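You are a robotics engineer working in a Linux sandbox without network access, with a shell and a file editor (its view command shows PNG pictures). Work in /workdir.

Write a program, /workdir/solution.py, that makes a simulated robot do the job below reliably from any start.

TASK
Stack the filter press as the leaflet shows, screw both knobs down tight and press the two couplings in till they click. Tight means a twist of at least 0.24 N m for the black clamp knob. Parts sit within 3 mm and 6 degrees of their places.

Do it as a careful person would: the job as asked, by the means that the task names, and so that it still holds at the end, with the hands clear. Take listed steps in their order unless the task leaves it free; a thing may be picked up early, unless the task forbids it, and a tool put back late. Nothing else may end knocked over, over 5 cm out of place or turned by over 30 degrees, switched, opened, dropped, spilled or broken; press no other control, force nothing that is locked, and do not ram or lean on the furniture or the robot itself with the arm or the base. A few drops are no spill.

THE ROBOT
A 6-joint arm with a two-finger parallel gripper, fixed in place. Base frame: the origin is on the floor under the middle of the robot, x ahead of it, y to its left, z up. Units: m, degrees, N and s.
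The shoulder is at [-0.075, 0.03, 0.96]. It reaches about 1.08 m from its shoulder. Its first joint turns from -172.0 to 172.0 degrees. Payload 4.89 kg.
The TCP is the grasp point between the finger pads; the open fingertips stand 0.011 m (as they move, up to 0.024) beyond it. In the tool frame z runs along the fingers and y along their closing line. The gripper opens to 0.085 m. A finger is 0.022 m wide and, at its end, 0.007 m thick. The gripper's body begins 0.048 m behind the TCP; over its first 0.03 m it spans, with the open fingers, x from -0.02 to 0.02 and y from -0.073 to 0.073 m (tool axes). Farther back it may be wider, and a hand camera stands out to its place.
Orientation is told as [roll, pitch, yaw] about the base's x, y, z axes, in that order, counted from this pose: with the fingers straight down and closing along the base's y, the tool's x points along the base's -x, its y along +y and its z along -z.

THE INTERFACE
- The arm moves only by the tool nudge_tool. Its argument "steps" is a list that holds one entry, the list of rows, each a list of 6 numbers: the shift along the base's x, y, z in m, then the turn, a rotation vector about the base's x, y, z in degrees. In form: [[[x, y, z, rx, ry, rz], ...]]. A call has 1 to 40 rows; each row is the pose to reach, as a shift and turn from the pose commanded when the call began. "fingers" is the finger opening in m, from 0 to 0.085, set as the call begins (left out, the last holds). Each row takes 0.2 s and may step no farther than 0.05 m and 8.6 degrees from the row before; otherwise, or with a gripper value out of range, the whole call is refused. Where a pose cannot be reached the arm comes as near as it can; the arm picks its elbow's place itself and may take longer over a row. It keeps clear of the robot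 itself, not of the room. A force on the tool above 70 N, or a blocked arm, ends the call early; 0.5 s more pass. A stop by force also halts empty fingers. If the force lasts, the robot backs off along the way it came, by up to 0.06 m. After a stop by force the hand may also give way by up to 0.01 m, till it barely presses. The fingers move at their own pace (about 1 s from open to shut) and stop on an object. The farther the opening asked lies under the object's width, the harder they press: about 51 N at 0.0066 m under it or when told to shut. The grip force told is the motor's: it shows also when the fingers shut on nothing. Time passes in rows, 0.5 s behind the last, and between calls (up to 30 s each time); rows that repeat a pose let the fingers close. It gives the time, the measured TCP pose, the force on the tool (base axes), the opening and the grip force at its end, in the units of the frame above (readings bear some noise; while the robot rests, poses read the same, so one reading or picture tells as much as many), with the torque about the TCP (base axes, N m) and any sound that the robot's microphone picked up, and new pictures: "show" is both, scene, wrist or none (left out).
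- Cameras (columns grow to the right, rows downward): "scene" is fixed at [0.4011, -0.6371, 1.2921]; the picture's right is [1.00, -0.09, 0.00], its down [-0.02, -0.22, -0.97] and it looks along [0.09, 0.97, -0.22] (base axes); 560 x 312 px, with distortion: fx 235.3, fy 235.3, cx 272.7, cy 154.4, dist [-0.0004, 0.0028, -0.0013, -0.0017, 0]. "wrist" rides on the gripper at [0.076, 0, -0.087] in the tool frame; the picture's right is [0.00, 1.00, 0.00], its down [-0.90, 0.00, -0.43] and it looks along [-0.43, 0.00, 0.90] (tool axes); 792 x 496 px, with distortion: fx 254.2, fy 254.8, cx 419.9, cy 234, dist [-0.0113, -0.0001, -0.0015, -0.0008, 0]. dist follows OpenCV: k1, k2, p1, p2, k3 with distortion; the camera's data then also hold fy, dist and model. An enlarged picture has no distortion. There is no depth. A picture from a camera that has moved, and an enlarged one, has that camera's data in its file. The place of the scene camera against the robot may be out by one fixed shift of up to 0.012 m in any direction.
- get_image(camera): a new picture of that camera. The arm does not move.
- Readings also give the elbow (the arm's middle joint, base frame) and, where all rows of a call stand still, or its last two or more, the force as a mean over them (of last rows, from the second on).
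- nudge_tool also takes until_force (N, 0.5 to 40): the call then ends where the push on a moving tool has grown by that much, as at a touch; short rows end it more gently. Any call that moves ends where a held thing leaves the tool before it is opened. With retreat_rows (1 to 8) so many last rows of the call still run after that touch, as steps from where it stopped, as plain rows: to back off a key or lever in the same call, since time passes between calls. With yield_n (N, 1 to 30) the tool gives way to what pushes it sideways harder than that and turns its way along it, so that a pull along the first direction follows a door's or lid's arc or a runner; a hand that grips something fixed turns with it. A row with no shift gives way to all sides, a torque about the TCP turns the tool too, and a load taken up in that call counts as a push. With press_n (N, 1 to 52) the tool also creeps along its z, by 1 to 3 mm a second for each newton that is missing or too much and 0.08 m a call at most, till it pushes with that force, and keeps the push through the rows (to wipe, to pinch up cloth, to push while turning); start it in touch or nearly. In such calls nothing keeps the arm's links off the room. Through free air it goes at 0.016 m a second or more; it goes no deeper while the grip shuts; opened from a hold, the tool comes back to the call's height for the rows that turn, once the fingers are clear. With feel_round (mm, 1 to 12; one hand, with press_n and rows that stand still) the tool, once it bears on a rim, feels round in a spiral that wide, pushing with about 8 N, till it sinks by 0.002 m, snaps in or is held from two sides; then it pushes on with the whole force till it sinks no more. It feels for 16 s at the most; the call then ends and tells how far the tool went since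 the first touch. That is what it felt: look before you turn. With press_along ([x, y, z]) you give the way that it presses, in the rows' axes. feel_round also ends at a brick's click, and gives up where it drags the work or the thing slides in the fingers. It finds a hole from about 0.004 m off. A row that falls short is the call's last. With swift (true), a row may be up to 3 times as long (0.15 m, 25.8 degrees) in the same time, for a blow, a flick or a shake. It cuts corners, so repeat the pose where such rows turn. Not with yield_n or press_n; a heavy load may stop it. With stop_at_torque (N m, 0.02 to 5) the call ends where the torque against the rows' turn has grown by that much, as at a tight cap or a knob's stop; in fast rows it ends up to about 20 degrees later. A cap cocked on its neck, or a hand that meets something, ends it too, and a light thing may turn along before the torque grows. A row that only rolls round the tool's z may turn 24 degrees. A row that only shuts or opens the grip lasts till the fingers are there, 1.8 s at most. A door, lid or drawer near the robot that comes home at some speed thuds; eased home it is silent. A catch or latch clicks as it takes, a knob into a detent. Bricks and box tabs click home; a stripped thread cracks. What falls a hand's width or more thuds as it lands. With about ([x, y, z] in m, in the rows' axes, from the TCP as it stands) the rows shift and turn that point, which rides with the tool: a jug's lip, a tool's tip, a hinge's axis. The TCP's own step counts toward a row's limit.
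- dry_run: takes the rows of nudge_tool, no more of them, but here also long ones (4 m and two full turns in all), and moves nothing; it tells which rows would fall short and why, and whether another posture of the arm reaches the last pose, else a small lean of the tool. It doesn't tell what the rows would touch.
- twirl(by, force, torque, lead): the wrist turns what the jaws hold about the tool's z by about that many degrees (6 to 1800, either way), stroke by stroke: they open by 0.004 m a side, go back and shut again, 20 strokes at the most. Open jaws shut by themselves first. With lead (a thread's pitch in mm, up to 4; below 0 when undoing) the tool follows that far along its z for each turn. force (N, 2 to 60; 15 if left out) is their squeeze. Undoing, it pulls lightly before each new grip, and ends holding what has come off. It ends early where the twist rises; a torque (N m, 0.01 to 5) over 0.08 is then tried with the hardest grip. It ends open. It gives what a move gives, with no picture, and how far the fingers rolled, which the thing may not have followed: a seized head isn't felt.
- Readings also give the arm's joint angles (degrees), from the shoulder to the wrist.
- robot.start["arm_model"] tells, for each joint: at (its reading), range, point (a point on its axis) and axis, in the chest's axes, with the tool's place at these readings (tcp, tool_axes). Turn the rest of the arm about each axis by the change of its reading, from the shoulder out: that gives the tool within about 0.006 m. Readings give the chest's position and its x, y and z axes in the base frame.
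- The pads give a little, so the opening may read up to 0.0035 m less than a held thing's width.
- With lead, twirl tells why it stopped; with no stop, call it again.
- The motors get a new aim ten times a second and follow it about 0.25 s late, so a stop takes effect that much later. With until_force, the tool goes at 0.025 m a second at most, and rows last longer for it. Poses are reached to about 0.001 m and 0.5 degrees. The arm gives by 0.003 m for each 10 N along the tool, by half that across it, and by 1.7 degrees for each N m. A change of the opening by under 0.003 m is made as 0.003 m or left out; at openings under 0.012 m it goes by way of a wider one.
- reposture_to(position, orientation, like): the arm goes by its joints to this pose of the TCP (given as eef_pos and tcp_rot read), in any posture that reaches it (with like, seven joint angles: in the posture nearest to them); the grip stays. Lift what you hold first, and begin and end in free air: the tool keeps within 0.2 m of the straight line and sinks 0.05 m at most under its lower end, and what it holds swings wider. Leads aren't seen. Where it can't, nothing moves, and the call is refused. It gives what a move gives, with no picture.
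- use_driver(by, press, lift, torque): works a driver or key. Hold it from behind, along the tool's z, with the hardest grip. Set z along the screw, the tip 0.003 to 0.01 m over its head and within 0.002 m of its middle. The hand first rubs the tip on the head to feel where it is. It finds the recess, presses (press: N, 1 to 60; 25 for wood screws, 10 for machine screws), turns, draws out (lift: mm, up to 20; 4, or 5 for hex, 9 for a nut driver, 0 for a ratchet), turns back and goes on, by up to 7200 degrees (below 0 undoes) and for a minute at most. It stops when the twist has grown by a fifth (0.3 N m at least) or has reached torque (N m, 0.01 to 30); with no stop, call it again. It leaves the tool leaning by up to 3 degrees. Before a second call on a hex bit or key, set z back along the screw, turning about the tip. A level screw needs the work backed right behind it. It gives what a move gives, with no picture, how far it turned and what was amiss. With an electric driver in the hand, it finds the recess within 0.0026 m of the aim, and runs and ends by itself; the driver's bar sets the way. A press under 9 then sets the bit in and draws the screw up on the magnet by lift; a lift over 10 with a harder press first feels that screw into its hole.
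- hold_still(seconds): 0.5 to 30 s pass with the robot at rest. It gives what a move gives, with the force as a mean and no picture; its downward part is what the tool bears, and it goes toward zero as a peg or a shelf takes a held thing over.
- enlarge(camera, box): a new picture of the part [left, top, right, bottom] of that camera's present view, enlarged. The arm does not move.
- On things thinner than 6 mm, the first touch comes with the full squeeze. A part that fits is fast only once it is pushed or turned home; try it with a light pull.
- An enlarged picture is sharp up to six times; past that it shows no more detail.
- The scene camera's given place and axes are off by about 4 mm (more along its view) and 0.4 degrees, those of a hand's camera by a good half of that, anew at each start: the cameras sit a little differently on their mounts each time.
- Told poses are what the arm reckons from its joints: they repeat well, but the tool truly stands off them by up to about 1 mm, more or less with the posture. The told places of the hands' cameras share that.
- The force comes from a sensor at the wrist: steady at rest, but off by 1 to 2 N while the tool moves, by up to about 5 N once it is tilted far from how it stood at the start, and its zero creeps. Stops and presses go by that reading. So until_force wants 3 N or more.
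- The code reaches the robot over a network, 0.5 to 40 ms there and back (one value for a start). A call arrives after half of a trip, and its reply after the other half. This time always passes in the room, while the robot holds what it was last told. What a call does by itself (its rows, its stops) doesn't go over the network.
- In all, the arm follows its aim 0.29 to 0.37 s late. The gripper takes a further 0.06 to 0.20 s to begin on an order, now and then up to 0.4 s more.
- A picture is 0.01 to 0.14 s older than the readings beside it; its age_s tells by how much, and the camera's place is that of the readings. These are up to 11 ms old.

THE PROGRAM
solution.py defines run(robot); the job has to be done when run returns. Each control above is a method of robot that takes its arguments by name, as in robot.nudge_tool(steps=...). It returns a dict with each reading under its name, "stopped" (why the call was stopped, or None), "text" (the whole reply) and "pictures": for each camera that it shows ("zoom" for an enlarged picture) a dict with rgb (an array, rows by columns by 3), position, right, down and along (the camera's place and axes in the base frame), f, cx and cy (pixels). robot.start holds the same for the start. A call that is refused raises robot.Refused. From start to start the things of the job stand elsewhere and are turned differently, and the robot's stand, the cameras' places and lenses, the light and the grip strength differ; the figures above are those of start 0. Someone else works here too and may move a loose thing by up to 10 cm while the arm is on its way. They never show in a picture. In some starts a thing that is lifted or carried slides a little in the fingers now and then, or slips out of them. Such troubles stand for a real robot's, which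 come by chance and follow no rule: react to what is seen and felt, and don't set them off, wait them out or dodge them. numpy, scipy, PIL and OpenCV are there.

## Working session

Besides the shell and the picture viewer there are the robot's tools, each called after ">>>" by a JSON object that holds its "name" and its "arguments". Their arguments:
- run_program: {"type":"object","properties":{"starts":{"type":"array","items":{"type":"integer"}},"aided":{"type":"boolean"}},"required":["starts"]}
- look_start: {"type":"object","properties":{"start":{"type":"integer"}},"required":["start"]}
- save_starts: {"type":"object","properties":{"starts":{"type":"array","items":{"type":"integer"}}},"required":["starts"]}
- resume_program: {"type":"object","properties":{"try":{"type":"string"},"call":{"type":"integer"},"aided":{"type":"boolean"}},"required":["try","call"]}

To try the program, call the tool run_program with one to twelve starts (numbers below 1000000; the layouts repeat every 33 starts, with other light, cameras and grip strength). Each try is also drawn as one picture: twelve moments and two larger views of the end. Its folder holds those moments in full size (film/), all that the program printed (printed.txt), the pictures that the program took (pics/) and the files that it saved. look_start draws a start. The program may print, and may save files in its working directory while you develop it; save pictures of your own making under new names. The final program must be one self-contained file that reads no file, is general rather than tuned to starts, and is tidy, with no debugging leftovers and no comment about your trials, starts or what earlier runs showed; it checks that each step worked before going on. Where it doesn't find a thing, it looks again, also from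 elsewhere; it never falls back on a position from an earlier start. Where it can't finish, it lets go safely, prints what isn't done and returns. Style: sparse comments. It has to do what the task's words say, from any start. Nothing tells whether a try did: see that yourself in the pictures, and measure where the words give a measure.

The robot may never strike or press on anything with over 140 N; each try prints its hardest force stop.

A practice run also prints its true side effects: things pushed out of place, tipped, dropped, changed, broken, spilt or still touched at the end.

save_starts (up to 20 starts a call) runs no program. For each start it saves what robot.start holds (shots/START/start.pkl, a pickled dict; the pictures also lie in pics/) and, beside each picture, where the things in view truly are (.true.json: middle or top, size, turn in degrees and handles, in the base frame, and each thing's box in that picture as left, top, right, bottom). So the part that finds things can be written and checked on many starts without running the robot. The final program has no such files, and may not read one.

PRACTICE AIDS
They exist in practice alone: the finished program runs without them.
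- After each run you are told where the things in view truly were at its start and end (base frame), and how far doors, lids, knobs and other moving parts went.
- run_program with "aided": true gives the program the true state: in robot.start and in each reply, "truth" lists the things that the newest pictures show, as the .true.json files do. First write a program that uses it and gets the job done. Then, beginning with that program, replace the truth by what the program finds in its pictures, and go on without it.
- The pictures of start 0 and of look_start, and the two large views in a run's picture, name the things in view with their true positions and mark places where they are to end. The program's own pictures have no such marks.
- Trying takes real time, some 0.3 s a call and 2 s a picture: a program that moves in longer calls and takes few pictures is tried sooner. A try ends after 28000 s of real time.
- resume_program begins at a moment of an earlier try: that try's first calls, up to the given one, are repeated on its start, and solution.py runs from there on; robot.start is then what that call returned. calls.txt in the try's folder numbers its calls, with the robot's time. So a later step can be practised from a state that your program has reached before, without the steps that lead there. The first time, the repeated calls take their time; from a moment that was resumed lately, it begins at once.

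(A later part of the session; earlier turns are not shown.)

```bash
cd /workdir; cat src/d_arm.py src/e_plan.py
```

```text
# ---------------------------------------------------------------- the arm

WIDE_OPEN = 0.085


def box_skin(low, high, step):
    axes = [np.linspace(a, b, int(np.ceil(abs(b - a) / step)) + 1) for a, b in zip(low, high)]
    points = np.stack(np.meshgrid(*axes, indexing='ij'), -1).reshape(-1, 3)
    return points[((points == low) | (points == high)).any(1)]


@lru_cache(maxsize=None)
def hand_cloud(opening):
    """Points on the hand in tool axes; opening in whole mm."""
    side, tip = opening / 2, fingertip(opening * MM) / MM
    half = np.r_[box_skin((-11, side, tip - 7), (11, side + 7.5, tip), 4),
                 box_skin((-11, side, tip - 40), (11, side + 14, tip - 7), 5),
                 box_skin((-20, side, -60), (20, side + 33, tip - 40), 7),
                 box_skin((-21, 0, -102), (21, 64 + opening / 7, -50), 7)]
    barrel = [spots(circle(41, corners=36), z) / MM for z in range(-210, -99, 10)]
    camera = box_skin((38, -18, -125), (103, 18, -78), 7)
    counterweight = box_skin((-57, -22, -122), (-28, 22, -81), 7)
    return np.vstack([half, half * [1, -1, 1], camera, counterweight, *barrel]) * MM


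BOWL = np.vstack([spots(circle(50 * np.sin(a), corners=n), -50 * np.cos(a))
                  for a, n in ((0, 1), (0.45, 6), (0.9, 12), (1.45, 16))])


class Arm:
    LOW = np.array([-165, -11, 9, -60, 15, -172]) * DEG
    HIGH = np.array([165, 108, 154, 265, 165, 172]) * DEG

    def __init__(self, robot):
        model = robot.start['arm_model']
        point, axis = np.array(model['point']), np.array(model['axis'])
        self.robot, self.reply = robot, robot.start
        self.hub = np.array(robot.start['chest position']) + point[0]
        self.upper = norm(np.cross(point[3] - point[1], axis[1]))
        self.fore = norm(np.cross(point[4] - point[3], axis[1]))
        self.side = (point[5] - point[0]) @ axis[1]
        self.wrist = abs((point[6] - point[5]) @ axis[5])
        self.hand = (model['tcp'] - point[5]) @ axis[6]
        self.aim = self.pose
        picture = robot.start['pictures']['wrist']
        axes = Rotation.from_matrix(np.c_[picture['right'], picture['down'], picture['along']])
        self.mount = inv(self.pose) @ frame(picture['position'], axes.as_rotvec())

    @property
    def pose(self):
        turn = Rotation.from_euler('xyz', self.reply['tcp_rot'], degrees=True).as_rotvec()
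        return frame(self.reply['eef_pos'], turn) @ np.diag([-1.0, 1, -1, 1])

    @property
    def opening(self):
        return self.reply['opening']

    @property
    def force(self):
        return np.array(self.reply['ft_force'])

    @property
    def clicked(self):
        return any(line.startswith('heard') and ('snap' in line or 'click' in line)
                   for line in self.reply['text'].splitlines())

    def joints(self, pose):
        x, y, z, position = pose[:3].T
        w = position - self.hand * z - self.hub
        swing = bearing(w) - np.arcsin(min(1, self.side / norm(w[:2])))
        out, across = heading(swing), heading(swing + np.pi / 2)
        link = np.cross(z, across)
        link /= norm(link) + 1e-12
        v = w - self.wrist * link
        bend = ((v @ out) ** 2 + v[2] ** 2 - self.upper ** 2 - self.fore ** 2)
        elbow = np.arccos(np.clip(bend / (2 * self.upper * self.fore), -1, 1))
        shoulder = np.arctan2(v @ out, v[2]) - np.arctan2(self.fore * np.sin(elbow),
                                                          self.upper + self.fore * np.cos(elbow))
        return np.array([swing, shoulder, elbow, shoulder + elbow + np.arctan2(link[2], link @ out),
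                         np.arccos(z @ across), np.arctan2(link @ y, -link @ x)])

    def reaches(self, pose):
        joints = self.joints(pose)
        return (joints > self.LOW).all() and (joints < self.HIGH).all()

    def links(self, joints):
        """The tool's pose and points along the forearm and wrist."""
        out, across = heading(joints[0]), heading(joints[0] + np.pi / 2)
        pitches = np.cumsum([joints[1], joints[2], np.pi / 2 - joints[3]])
        upper, fore, link = (np.sin(a) * out + np.cos(a) * UP for a in pitches)
        z = np.cos(joints[4]) * across + np.sin(joints[4]) * np.cross(across, link)
        x = frame(turn=joints[5] * z)[:3, :3] @ -link
        first = self.hub + self.upper * upper + self.fore * fore
        second = first + self.side * across
        third = second + self.wrist * link
        pose = np.eye(4)
        pose[:3] = np.c_[x, np.cross(z, x), z, third + self.hand * z]
        spans = [(first - 0.25 * fore, first, 14), (first - 0.02 * across, second, 9),
                 (second - 0.02 * link, third, 7), (third - 0.02 * z, third + 0.04 * z, 4)]
        return pose, np.vstack([np.linspace(*span) for span in spans])

    def body(self, pose, opening):
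        bones = self.links(self.joints(pose))[1]
        return np.r_[apply(pose, hand_cloud(round(opening / MM))),
                     (bones[:, None] + BOWL).reshape(-1, 3)]

    def sweep(self, start, goal, step=0.04):
        """The poses passed when every joint turns evenly."""
        a, b = self.joints(start), self.joints(goal)
        count = int(norm(goal[:3, 3] - start[:3, 3]) / step + np.abs(b - a).max() / (12 * DEG)) + 1
        while True:
            poses = [self.links(q)[0] for q in np.linspace(a, b, count + 1)]
            worst = max(max(norm(q[:3, 3] - p[:3, 3]) / step, norm(turn_between(p, q)) / (7.5 * DEG))
                        for p, q in zip(poses, poses[1:]))
            if worst <= 1:
                return poses[1:]
            count = int(count * worst) + 1

    def send(self, poses, **options):
        """Moves through the poses; tells whether a touch that was asked for ended the move."""
        poses = list(poses) + poses[-1:]
        while poses:
            turns = [turn_between(self.aim, pose) / DEG for pose in poses[:40]]
            count = next((i for i, turn in enumerate(turns) if norm(turn) > 160), len(turns))
            rows = [[*(pose[:3, 3] - self.aim[:3, 3]).tolist(), *turn.tolist()]
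                    for pose, turn in zip(poses[:count], turns)]
            self.reply = self.robot.nudge_tool(steps=[rows], **options)
            self.aim, poses = poses[count - 1], poses[count:]
            stopped = self.reply['stopped']
            short = 'out of reach' in self.reply['text']
            if stopped or short or 'press_n' in options:
                self.aim = self.pose
            felt = stopped and 'feel_round' in options and 'left the tool' not in stopped
            if felt or stopped and 'as much as was asked' in stopped:
                return True
            if stopped or short:
                raise Trouble(stopped or 'a pose was out of reach')
        return False

    def follow(self, stations):
        poses = []
        for start, goal in zip([self.aim] + stations, stations):
            if not np.allclose(start, goal):
                poses += self.sweep(start, goal) + [goal]
        self.send(poses or [self.aim])

    def line(self, goal, step=0.03, **options):
        shift, turn = goal[:3, 3] - self.aim[:3, 3], turn_between(self.aim, goal)
        count = int(max(norm(shift) / step, norm(turn) / (7.5 * DEG))) + 1
        parts = np.arange(1, count + 1) / count
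        return self.send([nudged(self.aim, t * shift, t * turn) for t in parts], **options)

    def rise(self, height, step=0.03, **options):
        return self.line(nudged(self.aim, height * UP), step, **options)

    def steer(self, goal, step=0.03, **options):
        """Goes to goal, making up for how far the tool stands off its aim."""
        pose = self.pose
        aim = nudged(self.aim, goal[:3, 3] - pose[:3, 3], turn_between(pose, goal))
        return self.line(aim, step, **options)

    def fingers(self, opening):
        self.send([self.aim] * 3, fingers=float(opening))

    def look(self):
        picture = self.robot.get_image(camera='wrist')['pictures']['wrist']
        return View(picture, self.pose, self.opening, self.mount)

    def zoom(self, view, points):
        """An enlarged picture of these points, or the view itself if that gains little."""
        pixels = np.clip(view.project(points), 0, view.size)
        scale = max(1 / 5.5, 1.15 * (np.ptp(pixels, axis=0) / view.size).max())
        if scale > 0.8:
            return view
        middle, size = (pixels.min(0) + pixels.max(0)) / 2, scale * view.size
        corner = np.clip(middle - size / 2, 0, view.size - size)
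        box = np.round(np.r_[corner, corner + size]).astype(int).tolist()
        picture = self.robot.enlarge(camera='wrist', box=box)['pictures']['zoom']
        zoom = View(picture, self.pose, self.opening, self.mount)
        zoom.load, zoom.tone = view.load, view.tone
        return zoom


# ---------------------------------------------------------------- room to move

class Ground:
    """A height map of all that stands on the bench and is not a known thing."""
    CELL = 2 * MM

    def __init__(self, centre, floor):
        self.low, self.floor = centre[:2] - 0.7, floor
        self.heights = np.zeros((699, 699), np.float32)
        self.racks = np.zeros(self.heights.shape, bool)

    def fence(self, views, hub):
        """Takes all that lies beyond the robot and the bench top in view for a wall."""
        grid = level_grid(self.low, self.low + 1.4, self.floor, 5 * self.CELL)
        bench = np.any([view.sees(grid) & view.is_colour('bench', grid) for view in views], 0)
        bench = ndimage.binary_opening(bench, iterations=2)
        self.heights[:] = 1
        self.fill(self.heights, np.r_[grid[bench][:, :2], circle(0.3, *hub[:2])], 0.03)
        return self

    def carve(self, views, things, hub):
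        """A point is free if the bench top shows behind it in some view."""
        coarse = level_grid(self.low + 2 * MM, self.low + 1.398, self.floor, 3 * self.CELL)
        heights = np.full(coarse.shape[:2], 0.45, np.float32)
        for height in np.arange(0, 0.16, 0.012):
            for view in views:
                open_ = heights > height
                points = coarse[open_] + height * UP
                free = view.sees(points) & view.is_colour('bench', points)
                heights[open_] = np.where(free, height, heights[open_])
        heights = np.minimum(heights, np.maximum(0.02, 2 * norm((coarse - hub)[..., :2], axis=-1) - 0.9))
        self.heights = np.kron(cv2.medianBlur(np.float32(heights), 3), np.ones((3, 3), np.float32))
        for thing in things:
            cloud = thing.cloud
            margin = 14 * MM + min(cloud[:, 2].max() - self.floor, 20 * MM)
            near = np.zeros(self.heights.shape, np.uint8)
            self.fill(near, cloud, 1)
            near = cv2.dilate(near, self.disc(margin)) > 0
            if thing.kind in PADS and cloud[:, 2].min() - self.floor > 6 * MM:
                self.racks |= near & (self.heights > 0)
            self.heights[near] = 0
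        self.heights[self.racks] = 0.1 * MM

    def cells(self, points):
        cells = np.round((points[..., :2] - self.low) / self.CELL).astype(int)
        return tuple(np.clip(cells, 0, len(self.heights) - 1).T)

    def disc(self, radius):
        return cv2.getStructuringElement(cv2.MORPH_ELLIPSE, (2 * round(radius / self.CELL) + 1,) * 2)

    def fill(self, image, points, value):
        corners = hull(16 * (points[:, 1::-1] - self.low[::-1]) / self.CELL)
        cv2.fillConvexPoly(image, np.int32(np.round(corners)), value, shift=4)


class Room:
    """The ground with known things on it, widened by several margins."""
    MARGINS = (14 * MM, 8 * MM, 4 * MM, 2 * MM, 0.9 * MM)

    def __init__(self, ground, things):
        self.ground, self.heights = ground, ground.heights.copy()
        for thing in things:
            axis = thing.pose[:3, 2]
            for corners, bottom, top in thing.kind.solid.prisms:
                points = apply(thing.pose, np.r_[spots(corners / MM, bottom / MM),
                                                 spots(corners / MM, top / MM)])
                inside = np.zeros(self.heights.shape, np.uint8)
                ground.fill(inside, points, 1)
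                cells = np.nonzero(inside)
                height = np.full(len(cells[0]), points[:, 2].max())
                if axis[2] > 0.2:
                    offsets = np.c_[cells] * ground.CELL + ground.low - points[-1, :2]
                    height = np.minimum(height, points[-1, 2] - offsets @ axis[:2] / axis[2])
                self.heights[cells] = np.maximum(self.heights[cells], height - ground.floor)
        self.layers = [ground.floor - 3 * MM
                       + cv2.dilate(self.heights + (self.heights > 0) * np.float32(3 * MM + margin / 2),
                                    ground.disc(margin)) for margin in self.MARGINS]

    def clearance(self, points):
        cells = self.ground.cells(points)
        return next((margin for margin, layer in zip(self.MARGINS, self.layers)
                     if (points[:, 2] > layer[cells]).all()), 0.0)

    def open_places(self, radius):
        free = cv2.distanceTransform(np.uint8(self.heights == 0), cv2.DIST_L2, 5)
        cells = np.argwhere(free[::12, ::12] * self.ground.CELL > radius) * 12
        return np.c_[cells * self.ground.CELL + self.ground.low, np.full(len(cells), self.ground.floor)]


def lifted(arm, pose, level):
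    """The way from a pose up to a level: straight up as far as that goes, then drawing in."""
    way = [pose]
    while way[0][2, 3] < level - 1 * MM:
        higher = nudged(way[0], min(0.02, level - way[0][2, 3]) * UP)
        if not arm.reaches(higher):
            break
        way[0] = higher
    outward = heading(bearing(pose[:3, 3] - arm.hub))
    outward *= np.sign(0.7 - norm((pose[:3, 3] - arm.hub)[:2]))
    for shift in np.arange(0.02, 0.2, 0.02) if way[0][2, 3] < level - 1 * MM else ():
        drawn_in = nudged(pose, (level - pose[2, 3]) * UP + shift * outward)
        if arm.reaches(drawn_in):
            return way + [drawn_in]
    return way


def plan_route(arm, room, start, goal, opening, load):
    """The lowest clear way across, from straight above start to straight above goal."""
    def clearance(pose):
        return room.clearance(np.r_[arm.body(pose, opening), apply(pose, load)])

    def clear(stations, margin):
        return all(clearance(pose) >= margin for a, b in zip(stations, stations[1:])
                   for pose in arm.sweep(a, b, 0.008))

    lowest = max(start[2, 3], goal[2, 3])
    levels = np.r_[lowest, np.arange(lowest + 0.03, room.ground.floor + 0.42, 0.03)]
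    for margin, level in product(Room.MARGINS, levels):
        up, down = lifted(arm, start, level), lifted(arm, goal, level)[::-1]
        if (clear([up[-1], down[0]], margin) and clear(up, min(margin, clearance(start)))
                and clear(down, min(margin, clearance(goal)))):
            return up + down + [goal]
    raise Trouble('there is no clear way for the arm')


# ---------------------------------------------------------------- grasps

LEANS = np.arange(-37.5, 53, 3.75) * DEG


@dataclass
class Grasp:
    pose: np.ndarray
    up: np.ndarray   # the side from which the hand comes
    width: float
    opening: float
    height: float    # of the fingertips over the part's underside
    direct: bool     # the part can go into the press as it is then held
    cost: float


def plate_holds(thing, lift):
    """Ways to take a plate: point, azimuth, width, fingertip height, range of direct leans, cost."""
    kind, middle = thing.kind, thing.middle
    shallow = 0.0 if kind in PADS else 1.5 * MM
    deep = np.clip(1.5 * MM - lift, -9 * MM, shallow)
    direct = (0, 15 * DEG if kind in PADS else 0)
    for height in np.linspace(deep, shallow, 1 + int((shallow - deep) / (4 * MM))):
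        cost = 700 * (height - deep)
        for axis in bearing(thing.pose[:3, 0]) + np.array([0, np.pi]):
            yield middle, axis, kind.width, height, direct, cost
            for side in (-1, 1):
                across = axis + side * 31.2 * DEG
                for shift in (0, -8 * MM, 8 * MM):
                    point = middle + shift * heading(across)
                    yield point, across, 68.6 * MM, height, None, cost + 2.5 + 100 * abs(shift)
                if kind is YELLOW:
                    end = middle + 38 * MM * heading(axis)
                    yield end, axis + side * 90 * DEG, 36 * MM, height, None, cost + 5


def round_holds(thing):
    """The same for a sleeve, knob or coupling."""
    kind, middle, proper = thing.kind, thing.middle, thing.askew < 10 * DEG
    if abs(thing.pose[2, 2]) < 0.95:
        axis = bearing(thing.pose[:3, 2])
        body = apply(thing.pose, 0.54 * kind.height * UP)
        yield body, axis + np.pi, kind.width, 1.5 * MM, (45 * DEG, 45 * DEG) if proper else None, 0
        yield middle, axis, kind.width, 1.5 * MM, None, 0
        for side in (-90 * DEG, 90 * DEG):
            yield middle, axis + side, kind.height, 1.5 * MM, None, 4
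    else:
        height = 0.36 * kind.height if thing.pose[2, 2] > 0 else 1.5 * MM
        for i in range(24):
            on_a_point = kind is KNOB and i % 2 == 0
            azimuth = bearing(thing.pose[:3, 0]) + i * 15 * DEG
            yield middle, azimuth, kind.width, height, (0, 0) if proper else None, 4 * on_a_point


def resting_lean(held, tilt):
    """The hand's lean that brings a held part nearest to a tilt, and by how much it falls short."""
    leans = np.arange(LEANS[0], LEANS[-1] + 3 * DEG, 0.5 * DEG)
    upward = held.pose[0, 2] * np.sin(leans) - held.pose[2, 2] * np.cos(leans)
    errors = np.abs(np.arccos(np.clip(upward, -1, 1)) - tilt)
    best = np.argmin(errors + 0.02 * np.abs(leans))
    return leans[best], errors[best]


def plan_grasp(arm, room, thing, direct_only=False, failed=()):
    """The best grasp that the arm reaches without touching anything else, or None."""
    kind, options = thing.kind, []
    level = thing.tilted_to(0) if kind.form == 'plate' else thing
    tilt, underside = thing.pose @ inv(level.pose), level.cloud[:, 2].min()
    holds = plate_holds(level, underside - room.ground.floor) if kind.form == 'plate' else round_holds(level)
    for (point, azimuth, width, height, leans, cost), lean in product(holds, LEANS):
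        direct = leans is not None and leans[0] - DEG < lean < leans[1] + DEG
        if direct_only and not direct:
            continue
        tip = fingertip(width)
        back = tip - 11 * MM * min(1, abs(np.tan(lean)))
        position = point - back * np.sin(lean) * heading(azimuth)
        position[2] = underside + height + tip * np.cos(lean) + 11 * MM * abs(np.sin(lean))
        pose = tilt @ tool_pose(position, azimuth, lean)
        if arm.reaches(pose) and arm.reaches(nudged(pose, 0.05 * UP)):
            left_askew = resting_lean(thing.carried(inv(pose)), kind.tilt)[1]
            cost += 8 * (left_askew > max(9 * DEG, thing.askew - 83 * DEG))
            _, _, elbow, _, _, roll = arm.joints(pose)
            cost += abs(lean) / (15 * DEG) + abs(roll) / 8 + max(0, 25 * DEG - elbow) * 5
            cost += 12 * (not direct) + 3 * (lean < -31 * DEG)
            cost += 8 * sum(norm(other[:3, 3] - pose[:3, 3]) < 8 * MM
                            and norm(turn_between(other, pose)) < 12 * DEG for other in failed)
            for gap, squeeze in ((16 * MM, 0), (8 * MM, 2)):
                opening = min(width + gap, WIDE_OPEN)
                options.append(Grasp(pose, tilt[:3, 2], width, opening, height, direct, cost + squeeze))
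    best = None
    for grasp in sorted(options, key=lambda grasp: grasp.cost):
        if best and best.cost <= grasp.cost:
            break
        clearance = room.clearance(arm.body(grasp.pose, grasp.opening))
        if clearance:
            grasp.cost += 0.03 / clearance - 2
            if best is None or grasp.cost < best.cost:
                best = grasp
    return best


def plan_rest(arm, room, held, near):
    """The hand's pose over a free place from which the held part can be taken well, and that place."""
    kind = held.kind
    proper = resting_lean(held, kind.tilt)[1] < 30 * DEG
    tilt = kind.tilt if proper else 90 * DEG
    hand = tool_pose((0, 0, 0), 0, resting_lean(held, tilt)[0])
    part = held.carried(hand).tilted_to(tilt)
    foot = frame(-np.r_[part.middle[:2], part.cloud[:, 2].min()])
    hand, part = foot @ hand, part.carried(foot)
    drop = max(0, 1 * MM - apply(hand, hand_cloud(round(arm.opening / MM)))[:, 2].min())
    options = []
    for place in room.open_places(norm(part.cloud[:, :2], axis=1).max() + 0.035):
        radius = norm((place - arm.hub)[:2])
        if 0.48 < radius < 0.86:
            options.append((norm(place - near[:3, 3]) + 2 * max(0, radius - 0.78), *place))
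    for _, *place in sorted(options)[:120]:
        moves = [frame(place, yaw * UP) for yaw in np.arange(0, 360, 20) * DEG]
        for move in sorted(moves, key=lambda move: norm(turn_between(near, move @ hand))):
            tool = nudged(move @ hand, drop * UP)
            if (arm.reaches(tool) and arm.reaches(nudged(tool, 0.05 * UP))
                    and abs(arm.joints(tool)[5]) < 165 * DEG
                    and room.clearance(arm.body(tool, arm.opening)) >= 14 * MM):
                again = plan_grasp(arm, room, part.carried(move), direct_only=proper)
                if again and again.cost < (4 if proper else 17):
                    return tool, part.carried(move)
    raise Trouble(f'there is no free place for the {kind.name}')
```

```bash
cd /workdir; cat src/f_job.py
```

```text
# ---------------------------------------------------------------- the job

HOVER = 0.05
PLAY = 2.8 * MM
TIGHTENING = 0.42    # N m, with a reserve over the 0.24 asked for
PITCH = 1.25         # mm
# Turn and lean in degrees, shift to the side and distance in m.
CALIBRATION_VIEWS = [(0, 0, 0, 0.2), (0, 0, 0.26, 0.29), (0, 0, -0.26, 0.29), (90, 0, 0.2, 0.29), (90, 0, 0, 0.2),
                     (45, 0, 0, 0.09), (135, 0, 0, 0.09), (135, 0, 0, 0.2), (90, -25, 0, 0.17), (0, -30, 0, 0.15),
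                     (0, 20, 0, 0.15), (-90, -25, 0, 0.17), (-135, 0, 0, 0.2), (-135, 0, 0, 0.09), (-45, 0, 0, 0.09)]


class Job:
    def __init__(self, robot):
        self.robot, self.arm = robot, Arm(robot)
        self.floor = 0.74    # a first guess at the bench's height; calibrate() measures it
        self.press = self.ground = None
        self.bounds = None   # the room between the walls, for looking round
        self.leaflets, self.loose, self.views = [], [], []
        self.failed = []     # the hand's poses in grasps that went wrong
        self.held = None     # the part in the fingers, in tool axes
        self.placed = None   # the part that is on the press but not yet home
        self.head_shift = np.zeros(3)   # how the head plate has used its play on the rods
        self.step = self.surveys = 0

    # ------------------------------------------------------------ what is where

    def seat(self, step):
        shift = self.head_shift * (RECIPE[step] is RED)
        return Thing(RECIPE[step], nudged(self.press.pose @ seat_in_press(step), shift))

    def assembly(self, steps=None):
        return [self.press] + [self.seat(i) for i in range(self.step if steps is None else steps)]

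    def room(self, without=None):
        loose = [thing for thing in self.loose + [self.placed] if thing and thing is not without]
        return Room(self.ground, self.assembly() + self.leaflets + loose)

    def outlook(self, azimuth, radius, height, lean):
        position = self.arm.hub * [1, 1, 0] + radius * heading(azimuth) + (self.floor + height) * UP
        return tool_pose(position, azimuth + np.pi, lean)

    def look(self):
        view = self.arm.look()
        view.load = [self.held.carried(view.tool)] if self.held else []
        return view

    def can_look_from(self, pose):
        return self.arm.reaches(pose) and self.bounds.clearance(self.arm.body(pose, WIDE_OPEN)) >= 14 * MM

    def look_from(self, pose):
        if self.bounds:
            self.travel(pose, self.bounds)
        else:
            self.arm.follow([pose])
        if not self.held and self.arm.opening < 0.08:
            self.arm.fingers(WIDE_OPEN)
        return self.look()

    def spot_press(self, views, centre, half):
        def fitted(pose):
            pose = nudged(pose, (self.floor - pose[2, 3]) * UP)
            stack = [Thing(RECIPE[i], pose @ seat_in_press(i)) for i in range(self.step)]
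            return fit(Thing(PRESS, pose), views, FLAT, 10 * MM, stack)

        found = [fitted(self.press.pose)] if self.press else []
        if not found or found[0].quality < 0.6:
            found += [fitted(base.pose) for base in recognise(BASE, 3, views, centre, half, self.floor, lifts=(0,))]
        found = [press for press in found if press.quality > PRESS.match]
        self.press = max(found, key=QUALITY, default=self.press)
        return bool(found)

    def find_press(self):
        for azimuth, lean in np.array([(10, -8), (-10, 0), (25, 0), (-35, -8), (40, -8)]) * DEG:
            view = self.look_from(self.outlook(azimuth, 0.5, 0.53, lean))
            if self.spot_press([view], self.arm.hub + 0.75 * heading(azimuth), 0.65):
                return view
        raise Trouble('the press is not in sight')

    def views_round(self, plate):
        towards = bearing(self.arm.hub - plate.middle)
        poses = [tool_pose(plate.middle, towards + turn * DEG, lean * DEG) @ frame((-0.025, side, -distance))
                 for turn, lean, side, distance in CALIBRATION_VIEWS]
        return [pose for pose in poses if self.can_look_from(pose)]

    def calibrate(self):
        """Looks at one plate from all round to learn how the camera sits and how high the bench is."""
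        arm, self.bounds = self.arm, None
        views = [self.find_press()]
        views.append(self.look_from(self.outlook(bearing(self.press.middle - arm.hub), 0.52, 0.5, 0)))
        self.spot_press(views[1:], self.press.middle, 0.25)
        self.bounds = Room(Ground(self.press.middle, self.floor).fence(views, arm.hub), self.assembly())
        plates = [plate for kind in (BLUE, YELLOW)
                  for plate in recognise(kind, 3, views[1:], self.press.middle, 0.5, self.floor, lifts=(0,))]
        if not plates:
            raise Trouble('no plate is in sight')
        spot = apply(self.press.pose, (-0.15, 0, 0))
        plate = max(plates, key=lambda plate: len(self.views_round(plate)) - 20 * norm(plate.middle - spot))
        views, mount = [], arm.mount.copy()
        for pose in self.views_round(plate):
            views.append(arm.zoom(self.look_from(pose), plate.cloud))
            views[-1].remount(mount)
            plate = fit(plate, views, LEVEL, 10 * MM, mount=mount if len(views) > 1 else None)
        if plate.quality < 0.75 or len(views) < 9:
            raise Trouble('the views of the plate do not agree')
        arm.mount, self.floor = mount, plate.pose[2, 3]
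        self.ground = Ground(self.press.middle, self.floor)

    def survey(self):
        """Finds all that is left on the bench; each survey looks from somewhat other places."""
        azimuth = bearing(self.press.middle - self.arm.hub) + (0, 9, -9)[self.surveys % 3] * DEG
        height = (0.36, 0.32)[self.surveys % 2]
        self.surveys += 1
        poses = [self.outlook(azimuth + turn * DEG, radius, height, lean * DEG)
                 for turn, radius, lean in ((-24, 0.52, 8), (0, 0.52, 8), (27, 0.52, 8),
                                            (25, 0.76, -8), (0, 0.76, -8), (-22, 0.76, -8))]
        views = [self.look_from(pose) for pose in poses if self.can_look_from(pose)]
        if not self.spot_press(views, self.press.middle, 0.25):
            self.find_press()
            raise Trouble('the press is not where it was')
        assembly, behind = self.assembly(), apply(self.press.pose, (0.2, 0, 0))
        self.leaflets = recognise(LEAFLET, 1, views, behind, 0.3, self.floor, assembly, lifts=(0,))
        standing, left = assembly + self.leaflets, RECIPE[self.step + bool(self.held):]
        self.loose = [thing.settled(self.floor) for kind in dict.fromkeys(left) for thing in
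                      recognise(kind, left.count(kind), views, self.press.middle, 0.55, self.floor, standing)
                      if thing.quality > kind.match + 0.05]
        self.views = views
        self.ground.carve(views, standing + self.loose, self.arm.hub)

    def missing(self):
        left = RECIPE[self.step:]
        return [kind for kind in dict.fromkeys(left)
                if left.count(kind) > sum(thing.kind is kind for thing in self.loose)]

    def find_strays(self):
        """Looks in the survey's pictures for missing or doubtful parts that have fallen awkwardly."""
        standing, strays = self.assembly() + self.leaflets, []
        doubtful = [thing for thing in self.loose if thing.quality < thing.kind.match + 0.1
                    or any(norm(pose[:3, 3] - thing.middle) < 0.03 for pose in self.failed[-1:])]
        for thing in [Thing(kind, frame()) for kind in self.missing()] + doubtful:
            others = [other for other in self.loose if other is not thing]
            stray = rummage(thing.kind, self.views, self.press.middle, self.floor, standing + others)
            if stray and stray.quality > thing.quality + 0.06 and not stray.same_as(thing, 4 * MM):
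                strays.append(stray.settled(self.floor))
                self.loose = others + strays[-1:]
        if strays:
            self.ground.carve(self.views, standing + self.loose, self.arm.hub)
        return strays

    def measure(self, thing, view, slack, blockers, reach=3 * MM):
        """Fits a thing in an enlarged picture; None if it is not about where it was thought to be."""
        zoom = self.arm.zoom(view, thing.cloud)
        thing = fit(thing, [zoom], slack, reach, blockers)
        if thing.quality > thing.kind.match and coloured_right(thing, [view], blockers, shaded=True):
            return thing
        return None

    def measure_press(self, view):
        press = self.measure(self.press, view, FLAT, self.assembly()[1:], 5 * MM)
        if not press:
            raise Trouble('the press is not where it was')
        self.press = press

    def measure_held(self, strict=True):
        kind, view = self.held.kind, self.look()
        zoom = self.arm.zoom(view, view.load[0].cloud).in_tool_axes()
        slack = HELD * [kind is not SLEEVE, 1, 1, 1, 0.1 if kind.form == 'coupling' else 1, 1]
        held = max((fit(self.held, [zoom], slack, reach) for reach in (2 * MM, 7 * MM)), key=QUALITY)
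        if held.quality > 0.5:
            self.held = held
        elif strict:
            raise Trouble(f'the {kind.name} is not in the fingers as it should be')
        return view

    # ------------------------------------------------------------ taking and putting down

    def travel(self, goal, room=None):
        load = self.held.cloud if self.held else np.zeros((0, 3))
        self.arm.follow(plan_route(self.arm, room or self.room(), self.arm.aim, goal, self.arm.opening, load))

    def carry(self, goal):
        """Carries the held part low over the bench to a free place near goal, then up and over."""
        arm, room = self.arm, self.room()
        places = room.open_places(0.07)
        ways = 2 * norm(places - goal[:3, 3], axis=1) + norm(places - arm.aim[:3, 3], axis=1)
        for place in places[np.argsort(ways)[:30]]:
            low = nudged(goal, place + 0.04 * UP - self.held.carried(goal).pose[:3, 3])
            if arm.reaches(low) and room.clearance(arm.body(low, arm.opening)) >= 14 * MM:
                self.travel(low)
                break
        self.travel(goal)

    def lower(self, goal, force=6):
        """Goes down to goal, feeling its way; tells by how much a touch stopped it short."""
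        touched = self.arm.steer(goal, 5 * MM, until_force=force)
        return self.arm.pose[2, 3] - goal[2, 3] if touched else 0.0

    def bear_down(self, unloaded, force, done):
        """Builds up a downward push in small steps, giving way sideways, unless done() ends it."""
        for _ in range(40):
            push = self.arm.force - unloaded
            if done() or push[2] > force - 2 and norm(push[:2]) < 1.5:
                return
            step = np.r_[0.15 * push[:2], np.clip(0.3 * (push[2] - force), -1.5, 1.5)]
            self.arm.line(nudged(self.arm.aim, step * MM))

    def grasp_for(self, thing):
        return plan_grasp(self.arm, self.room(thing), thing, failed=self.failed)

    def choose(self, kind):
        options = [(self.grasp_for(thing), thing) for thing in self.loose if thing.kind is kind]
        if not any(grasp for grasp, _ in options):
            raise Trouble(f'no {kind.name} is in sight and within reach')
        return min((option for option in options if option[0]), key=lambda option: option[0].cost)[1]

    def grip(self, kind, grasp, pose):
        arm = self.arm
        # A thin pad that lies on something is only caught with the fingertips on that surface.
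        skim = kind in PADS and grasp.height > -2 * MM
        opening = grasp.width + 8 * MM if skim else grasp.opening
        arm.steer(nudged(pose, 0.035 * grasp.up), fingers=opening)
        arm.steer(nudged(pose, 0.03 * grasp.up))
        short = self.lower(nudged(pose, -4 * MM * skim * grasp.up))
        if short > (7 * MM if kind in PADS else 3 * MM):
            raise Trouble(f'something is in the way of the {kind.name}')
        if skim:
            arm.steer(nudged(arm.pose, (fingertip(grasp.width) - fingertip(opening)) * grasp.up))
        elif short:
            arm.rise(1 * MM)
        arm.fingers(grasp.width - (3 * MM if kind in PADS else 5 * MM))
        if abs(arm.opening - grasp.width) > 4.5 * MM or arm.reply['grasp_force'] < 5:
            raise Trouble(f'the fingers missed the {kind.name}')

    def pick_up(self, thing):
        """Takes a loose part; tells whether it can go into the press as it is now held."""
        arm, kind, grasp = self.arm, thing.kind, self.grasp_for(thing)
        if not grasp:
            raise Trouble(f'the {kind.name} is out of reach')
        arm.fingers(min(grasp.width + 30 * MM, WIDE_OPEN))
        self.failed.append(grasp.pose)
        self.travel(nudged(grasp.pose, HOVER * UP))
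        slack = FLAT if kind.form != 'plate' else FREE if thing.askew > DEG else LEVEL
        seen = self.measure(thing, self.look(), slack, self.assembly(), 5 * MM)
        if not seen:
            raise Trouble(f'the {kind.name} is not where it was')
        self.grip(kind, grasp, seen.pose @ inv(thing.pose) @ grasp.pose)
        self.loose.remove(thing)
        self.held = seen.carried(inv(arm.pose))
        by_the_rods = norm((seen.middle - self.press.middle)[:2]) < 0.1 and seen.middle[2] > self.floor + 0.03
        over_the_rods = self.floor + (ROD_TOP + 10) * MM - seen.cloud[:, 2].min()
        arm.rise(max(HOVER, over_the_rods * by_the_rods), 10 * MM)
        self.measure_held()
        self.failed.pop()
        return grasp.direct

    def release(self):
        self.arm.fingers(min(self.arm.opening + 14 * MM, WIDE_OPEN))
        self.held = None

    def put_down(self):
        """Sets the held part on a free place from which it can be taken well."""
        arm, kind = self.arm, self.held.kind
        pose, part = plan_rest(arm, self.room(), self.held, arm.aim)
        planned = self.held
        self.travel(nudged(pose, 0.03 * UP))
        self.measure_held(strict=False)
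        slid = self.held.carried(pose).middle - planned.carried(pose).middle
        short = self.lower(nudged(pose, -1 * MM * UP - slid), force=4)
        self.release()
        arm.rise(HOVER)
        self.loose.append(part)
        if short > 5 * MM:
            raise Trouble(f'the {kind.name} may not lie flat')

    def fenced_in(self, thing):
        """Tells whether the stack would make a part that is still easy to take hard to take."""
        if norm(thing.middle - self.press.middle) > 0.2:
            return False
        later = Room(self.ground, self.assembly(RECIPE.index(thing.kind)) + self.leaflets)
        now, then = self.grasp_for(thing), plan_grasp(self.arm, later, thing)
        return now and (not then or then.cost > now.cost + 5)

    # ------------------------------------------------------------ fitting

    def over_press(self, azimuth, shift=(0, 0, 0)):
        position = apply(self.press.pose, (ROD_TOP * MM + HOVER) * UP + shift)
        return tool_pose(position, azimuth) @ frame((-0.04, 0, 0))

    def aligned(self, seat, height):
        """The tool's pose that holds the part this high over its seat."""
        def turned(yaw):
            return nudged(seat.pose, height * UP, yaw * UP) @ inv(self.held.pose)

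        if seat.kind.form == 'plate':
            return min(turned(0), turned(np.pi), key=lambda pose: abs(self.arm.joints(pose)[5] - 0.3))
        return turned(bearing(-self.press.pose[:, 0]) - bearing(turned(0)[:, 0]))

    def find_seat(self):
        """The next part's seat, measured anew."""
        view = self.look()
        self.measure_press(view)
        if RECIPE[self.step].form == 'coupling':
            head = self.seat(RECIPE.index(HEAD))
            seen = self.measure(head, view, LEVEL, self.assembly()[len(STACK) + 1:])
            if seen:
                self.head_shift = np.clip(seen.middle - head.middle, -1 * MM, 1 * MM) * [1, 1, 0]
        return self.seat(self.step)

    def thread_on(self, seat, mouth):
        """Leads the held plate or sleeve down as far as the hand has room; tells whether it is on."""
        arm, end = self.arm, 2 * MM
        room, hand = Room(self.ground, self.assembly()), hand_cloud(round(arm.opening / MM))
        while seat.kind.form == 'plate' and room.clearance(apply(self.aligned(seat, end - MM), hand)) < 2 * MM:
            end += MM
        short = self.lower(self.aligned(seat, end))
        for _ in range(3):
            if 5 * MM < short < mouth - end - 8 * MM:
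                short = self.lower(nudged(arm.pose, -short * UP), force=9)
        return mouth - end - short > 8 * MM

    def depth(self, seat, mouth):
        return mouth + seat.pose[2, 3] - self.held.carried(self.arm.pose).pose[2, 3]

    def set_on_thread(self, seat, mouth):
        """Seats the held knob on its rod's tip, free of side load; tells whether it is there."""
        unloaded = self.arm.force
        self.lower(self.aligned(seat, mouth - 7 * MM))
        self.bear_down(unloaded, 4.5, lambda: self.depth(seat, mouth) > 8 * MM)
        return 1.5 * MM < self.depth(seat, mouth) < 8 * MM

    def plug_in(self, seat, mouth, feel):
        """Pushes the held coupling in till it stands firmly; tells whether it does."""
        arm = self.arm
        arm.fingers(seat.kind.width - 8 * MM)
        unloaded = arm.force
        self.lower(self.aligned(seat, mouth - 6 * MM), force=4)
        if self.depth(seat, mouth) < -3 * MM:
            return False
        if feel:
            arm.send([arm.aim] * 2, press_n=9, press_along=[0, 0, -1], feel_round=3)
        self.bear_down(unloaded, 25, lambda: self.depth(seat, mouth) > 5.2 * MM)
        arm.line(arm.pose)
        self.measure_held(strict=False)
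        return self.depth(seat, mouth) > 3.2 * MM and self.held.carried(arm.pose).tilt < 6 * DEG

    def insert(self):
        """Brings the held part onto its rods or into its socket."""
        arm, kind, seat = self.arm, self.held.kind, self.seat(self.step)
        plugs = kind.form == 'coupling'
        mouth = STEM * MM if plugs else self.floor + ROD_TOP * MM - seat.pose[2, 3]
        azimuth = bearing(self.aligned(seat, 0)[:, 0])
        lookout = self.over_press(azimuth, (-0.07 * (kind.form == 'plate' or kind is GREEN), 0, 0))
        enter = self.set_on_thread if kind is KNOB else self.thread_on
        for attempt in range(6):
            if attempt:
                self.travel(lookout)
                seat = self.find_seat()
            (self.travel if attempt else self.carry)(self.aligned(seat, mouth + 20 * MM))
            press = fit(self.press, [self.measure_held()], FLAT, 5 * MM, self.assembly()[1:])
            if attempt or plugs or press.quality > 0.5 and press.same_as(self.press, 1.5 * MM):
                for gap in (8 * MM, 4 * MM):
                    arm.steer(self.aligned(seat, mouth + gap), 5 * MM)
                if self.plug_in(seat, mouth, feel=attempt > 1) if plugs else enter(seat, mouth):
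                    self.placed = self.held.carried(arm.pose)
                    return
                arm.rise(15 * MM, 5 * MM)
        raise Trouble(f'the {kind.name} does not go into its place')

    def tighten(self):
        """Turns the knob between the fingers until it takes the tightening twist."""
        self.held = None
        for _ in range(5):
            self.arm.reply = self.robot.twirl(by=1080, force=15, torque=TIGHTENING, lead=PITCH)
            self.arm.aim = self.arm.pose
            if 'rose to the torque asked for' in self.arm.reply['text']:
                return
            if self.arm.opening < KNOB.width / 2:
                break
        raise Trouble('the knob does not get tight')

    def retighten(self, knob):
        grasp = plan_grasp(self.arm, Room(self.ground, self.assembly(len(STACK)) + self.leaflets), knob, True)
        if not grasp:
            raise Trouble('the knob is out of reach')
        self.travel(nudged(grasp.pose, 0.03 * UP))
        self.arm.steer(nudged(grasp.pose, 0.025 * UP), fingers=grasp.opening)
        if self.lower(grasp.pose) > 3 * MM:
            raise Trouble('something is in the way of the knob')
        self.tighten()
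        self.arm.rise(0.03)

    def click_in(self, seat):
        """Presses a coupling with the shut fingers; tells how far it then stands out, if it is there."""
        arm = self.arm
        top = apply(seat.pose, (seat.kind.height + fingertip(0)) * UP)
        home = tool_pose(top, bearing(-self.press.pose[:, 0 if seat.kind is GREEN else 1]))
        self.travel(nudged(home, HOVER * UP))
        arm.fingers(0)
        arm.steer(nudged(home, 16 * MM * UP))
        unloaded, height = arm.force, None
        if self.lower(nudged(home, -8 * MM * UP)):
            try:
                self.bear_down(unloaded, 62, lambda: arm.clicked or arm.pose[2, 3] < top[2] + 0.5 * MM)
            except Trouble:
                if not arm.clicked:
                    raise
            height = arm.pose[2, 3] - top[2]
        arm.line(nudged(home, HOVER * UP), 10 * MM)
        return height

    def sight(self, seat):
        """The part as it is seen over its seat, or None."""
        view, kind = self.look(), seat.kind
        zoom = self.arm.zoom(view, np.r_[seat.cloud, seat.cloud + 10 * MM * UP])
        guesses = [Thing(kind, nudged(seat.pose, lift * MM * UP, turn * DEG * UP))
                   for lift, turn in (product((0, 4, 8), (0, 10, 20)) if kind is KNOB else [(0, 0)])]
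        seen = max((fit(guess, [zoom], LEVEL, 3 * MM, self.assembly()) for guess in guesses), key=QUALITY)
        if (seen.quality > kind.match and norm((seen.middle - seat.middle)[:2]) < PLAY
                and coloured_right(seen, [view], self.assembly(), shaded=True)):
            return seen
        return None

    def finish(self, tight=False):
        """Sees the part on the press home; tells whether there is one."""
        kind = RECIPE[self.step]
        azimuth = bearing(self.arm.aim[:, 0] if kind.form == 'plate' else -self.press.pose[:, 0])
        for _ in range(3):
            self.travel(self.over_press(azimuth))
            self.arm.fingers(WIDE_OPEN)
            self.placed, seat = None, self.find_seat()
            if kind.form == 'coupling':
                self.placed = seat.carried(frame(STEM * MM * UP))
                height = self.click_in(seat)
            else:
                self.placed = self.sight(seat)
                height = self.placed and (self.placed.middle - seat.middle)[2]
            play = 1.8 * MM if kind.form == 'coupling' else PLAY
            if height is None or height < play and (tight or kind is not KNOB):
                self.step, self.placed = self.step + (height is not None), None
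                return height is not None
            if kind is KNOB:
                self.retighten(self.placed)
                tight = True
        raise Trouble(f'the {kind.name} does not come home')

    def fetch(self, kind):
        thing = self.choose(kind)
        for _ in range(4):
            if self.pick_up(thing):
                return
            self.put_down()
            thing = self.loose[-1]
        raise Trouble(f'the {kind.name} cannot be taken well')

    def fit_next(self):
        arm, kind = self.arm, RECIPE[self.step]
        self.fetch(kind)
        self.insert()
        if kind is KNOB:
            self.tighten()
        else:
            self.release()
        if kind.form == 'coupling':
            arm.line(arm.aim @ frame((0, 0, -0.04)), 10 * MM)
        else:
            arm.line(lifted(arm, arm.aim, self.floor + ROD_TOP * MM + HOVER)[0])
        if not self.finish(tight=True):
            raise Trouble(f'the {kind.name} is not in its place')
        if kind is KNOB and RECIPE[self.step] is not KNOB:
            self.retighten(self.seat(self.step - 2))

    # ------------------------------------------------------------ the whole

    def back_off(self):
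        """Opens fingers that hold nothing, and goes straight up."""
        arm = self.arm
        arm.send([arm.aim] * 4)
        if arm.reply['grasp_force'] < 5 or arm.opening < 3 * MM:
            self.held = None
        if not self.held:
            arm.fingers(min(arm.opening + 10 * MM, WIDE_OPEN))
        arm.line(lifted(arm, arm.aim, self.floor + ROD_TOP * MM + HOVER)[0], 15 * MM)

    def take_stock(self):
        self.back_off()
        if not self.ground:
            self.calibrate()
        self.survey()
        if self.held:
            self.put_down()
        elif RECIPE[self.step] in self.missing():
            self.finish()
        strays = self.find_strays()
        for thing in strays + [thing for thing in self.loose if thing not in strays and self.fenced_in(thing)]:
            self.pick_up(thing)
            self.put_down()

    def work(self):
        troubles = []
        while self.step < len(RECIPE) and troubles.count(self.step) < 7:
            try:
                self.take_stock()
                while self.step < len(RECIPE):
                    self.fit_next()
            except (Trouble, self.robot.Refused) as trouble:
                print('Trouble:', trouble)
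                troubles.append(self.step)

    def withdraw(self):
        self.back_off()
        if self.held:
            self.put_down()
        self.arm.follow(lifted(self.arm, self.arm.aim, self.floor + 0.36))


def run(robot):
    job = Job(robot)
    job.work()
    try:
        job.withdraw()
    except (Trouble, robot.Refused) as trouble:
        print('Trouble:', trouble)
    left = [kind.name for kind in RECIPE[job.step:]]
    print('Not fitted: ' + ', '.join(left) if left else 'The filter press is assembled.')
```

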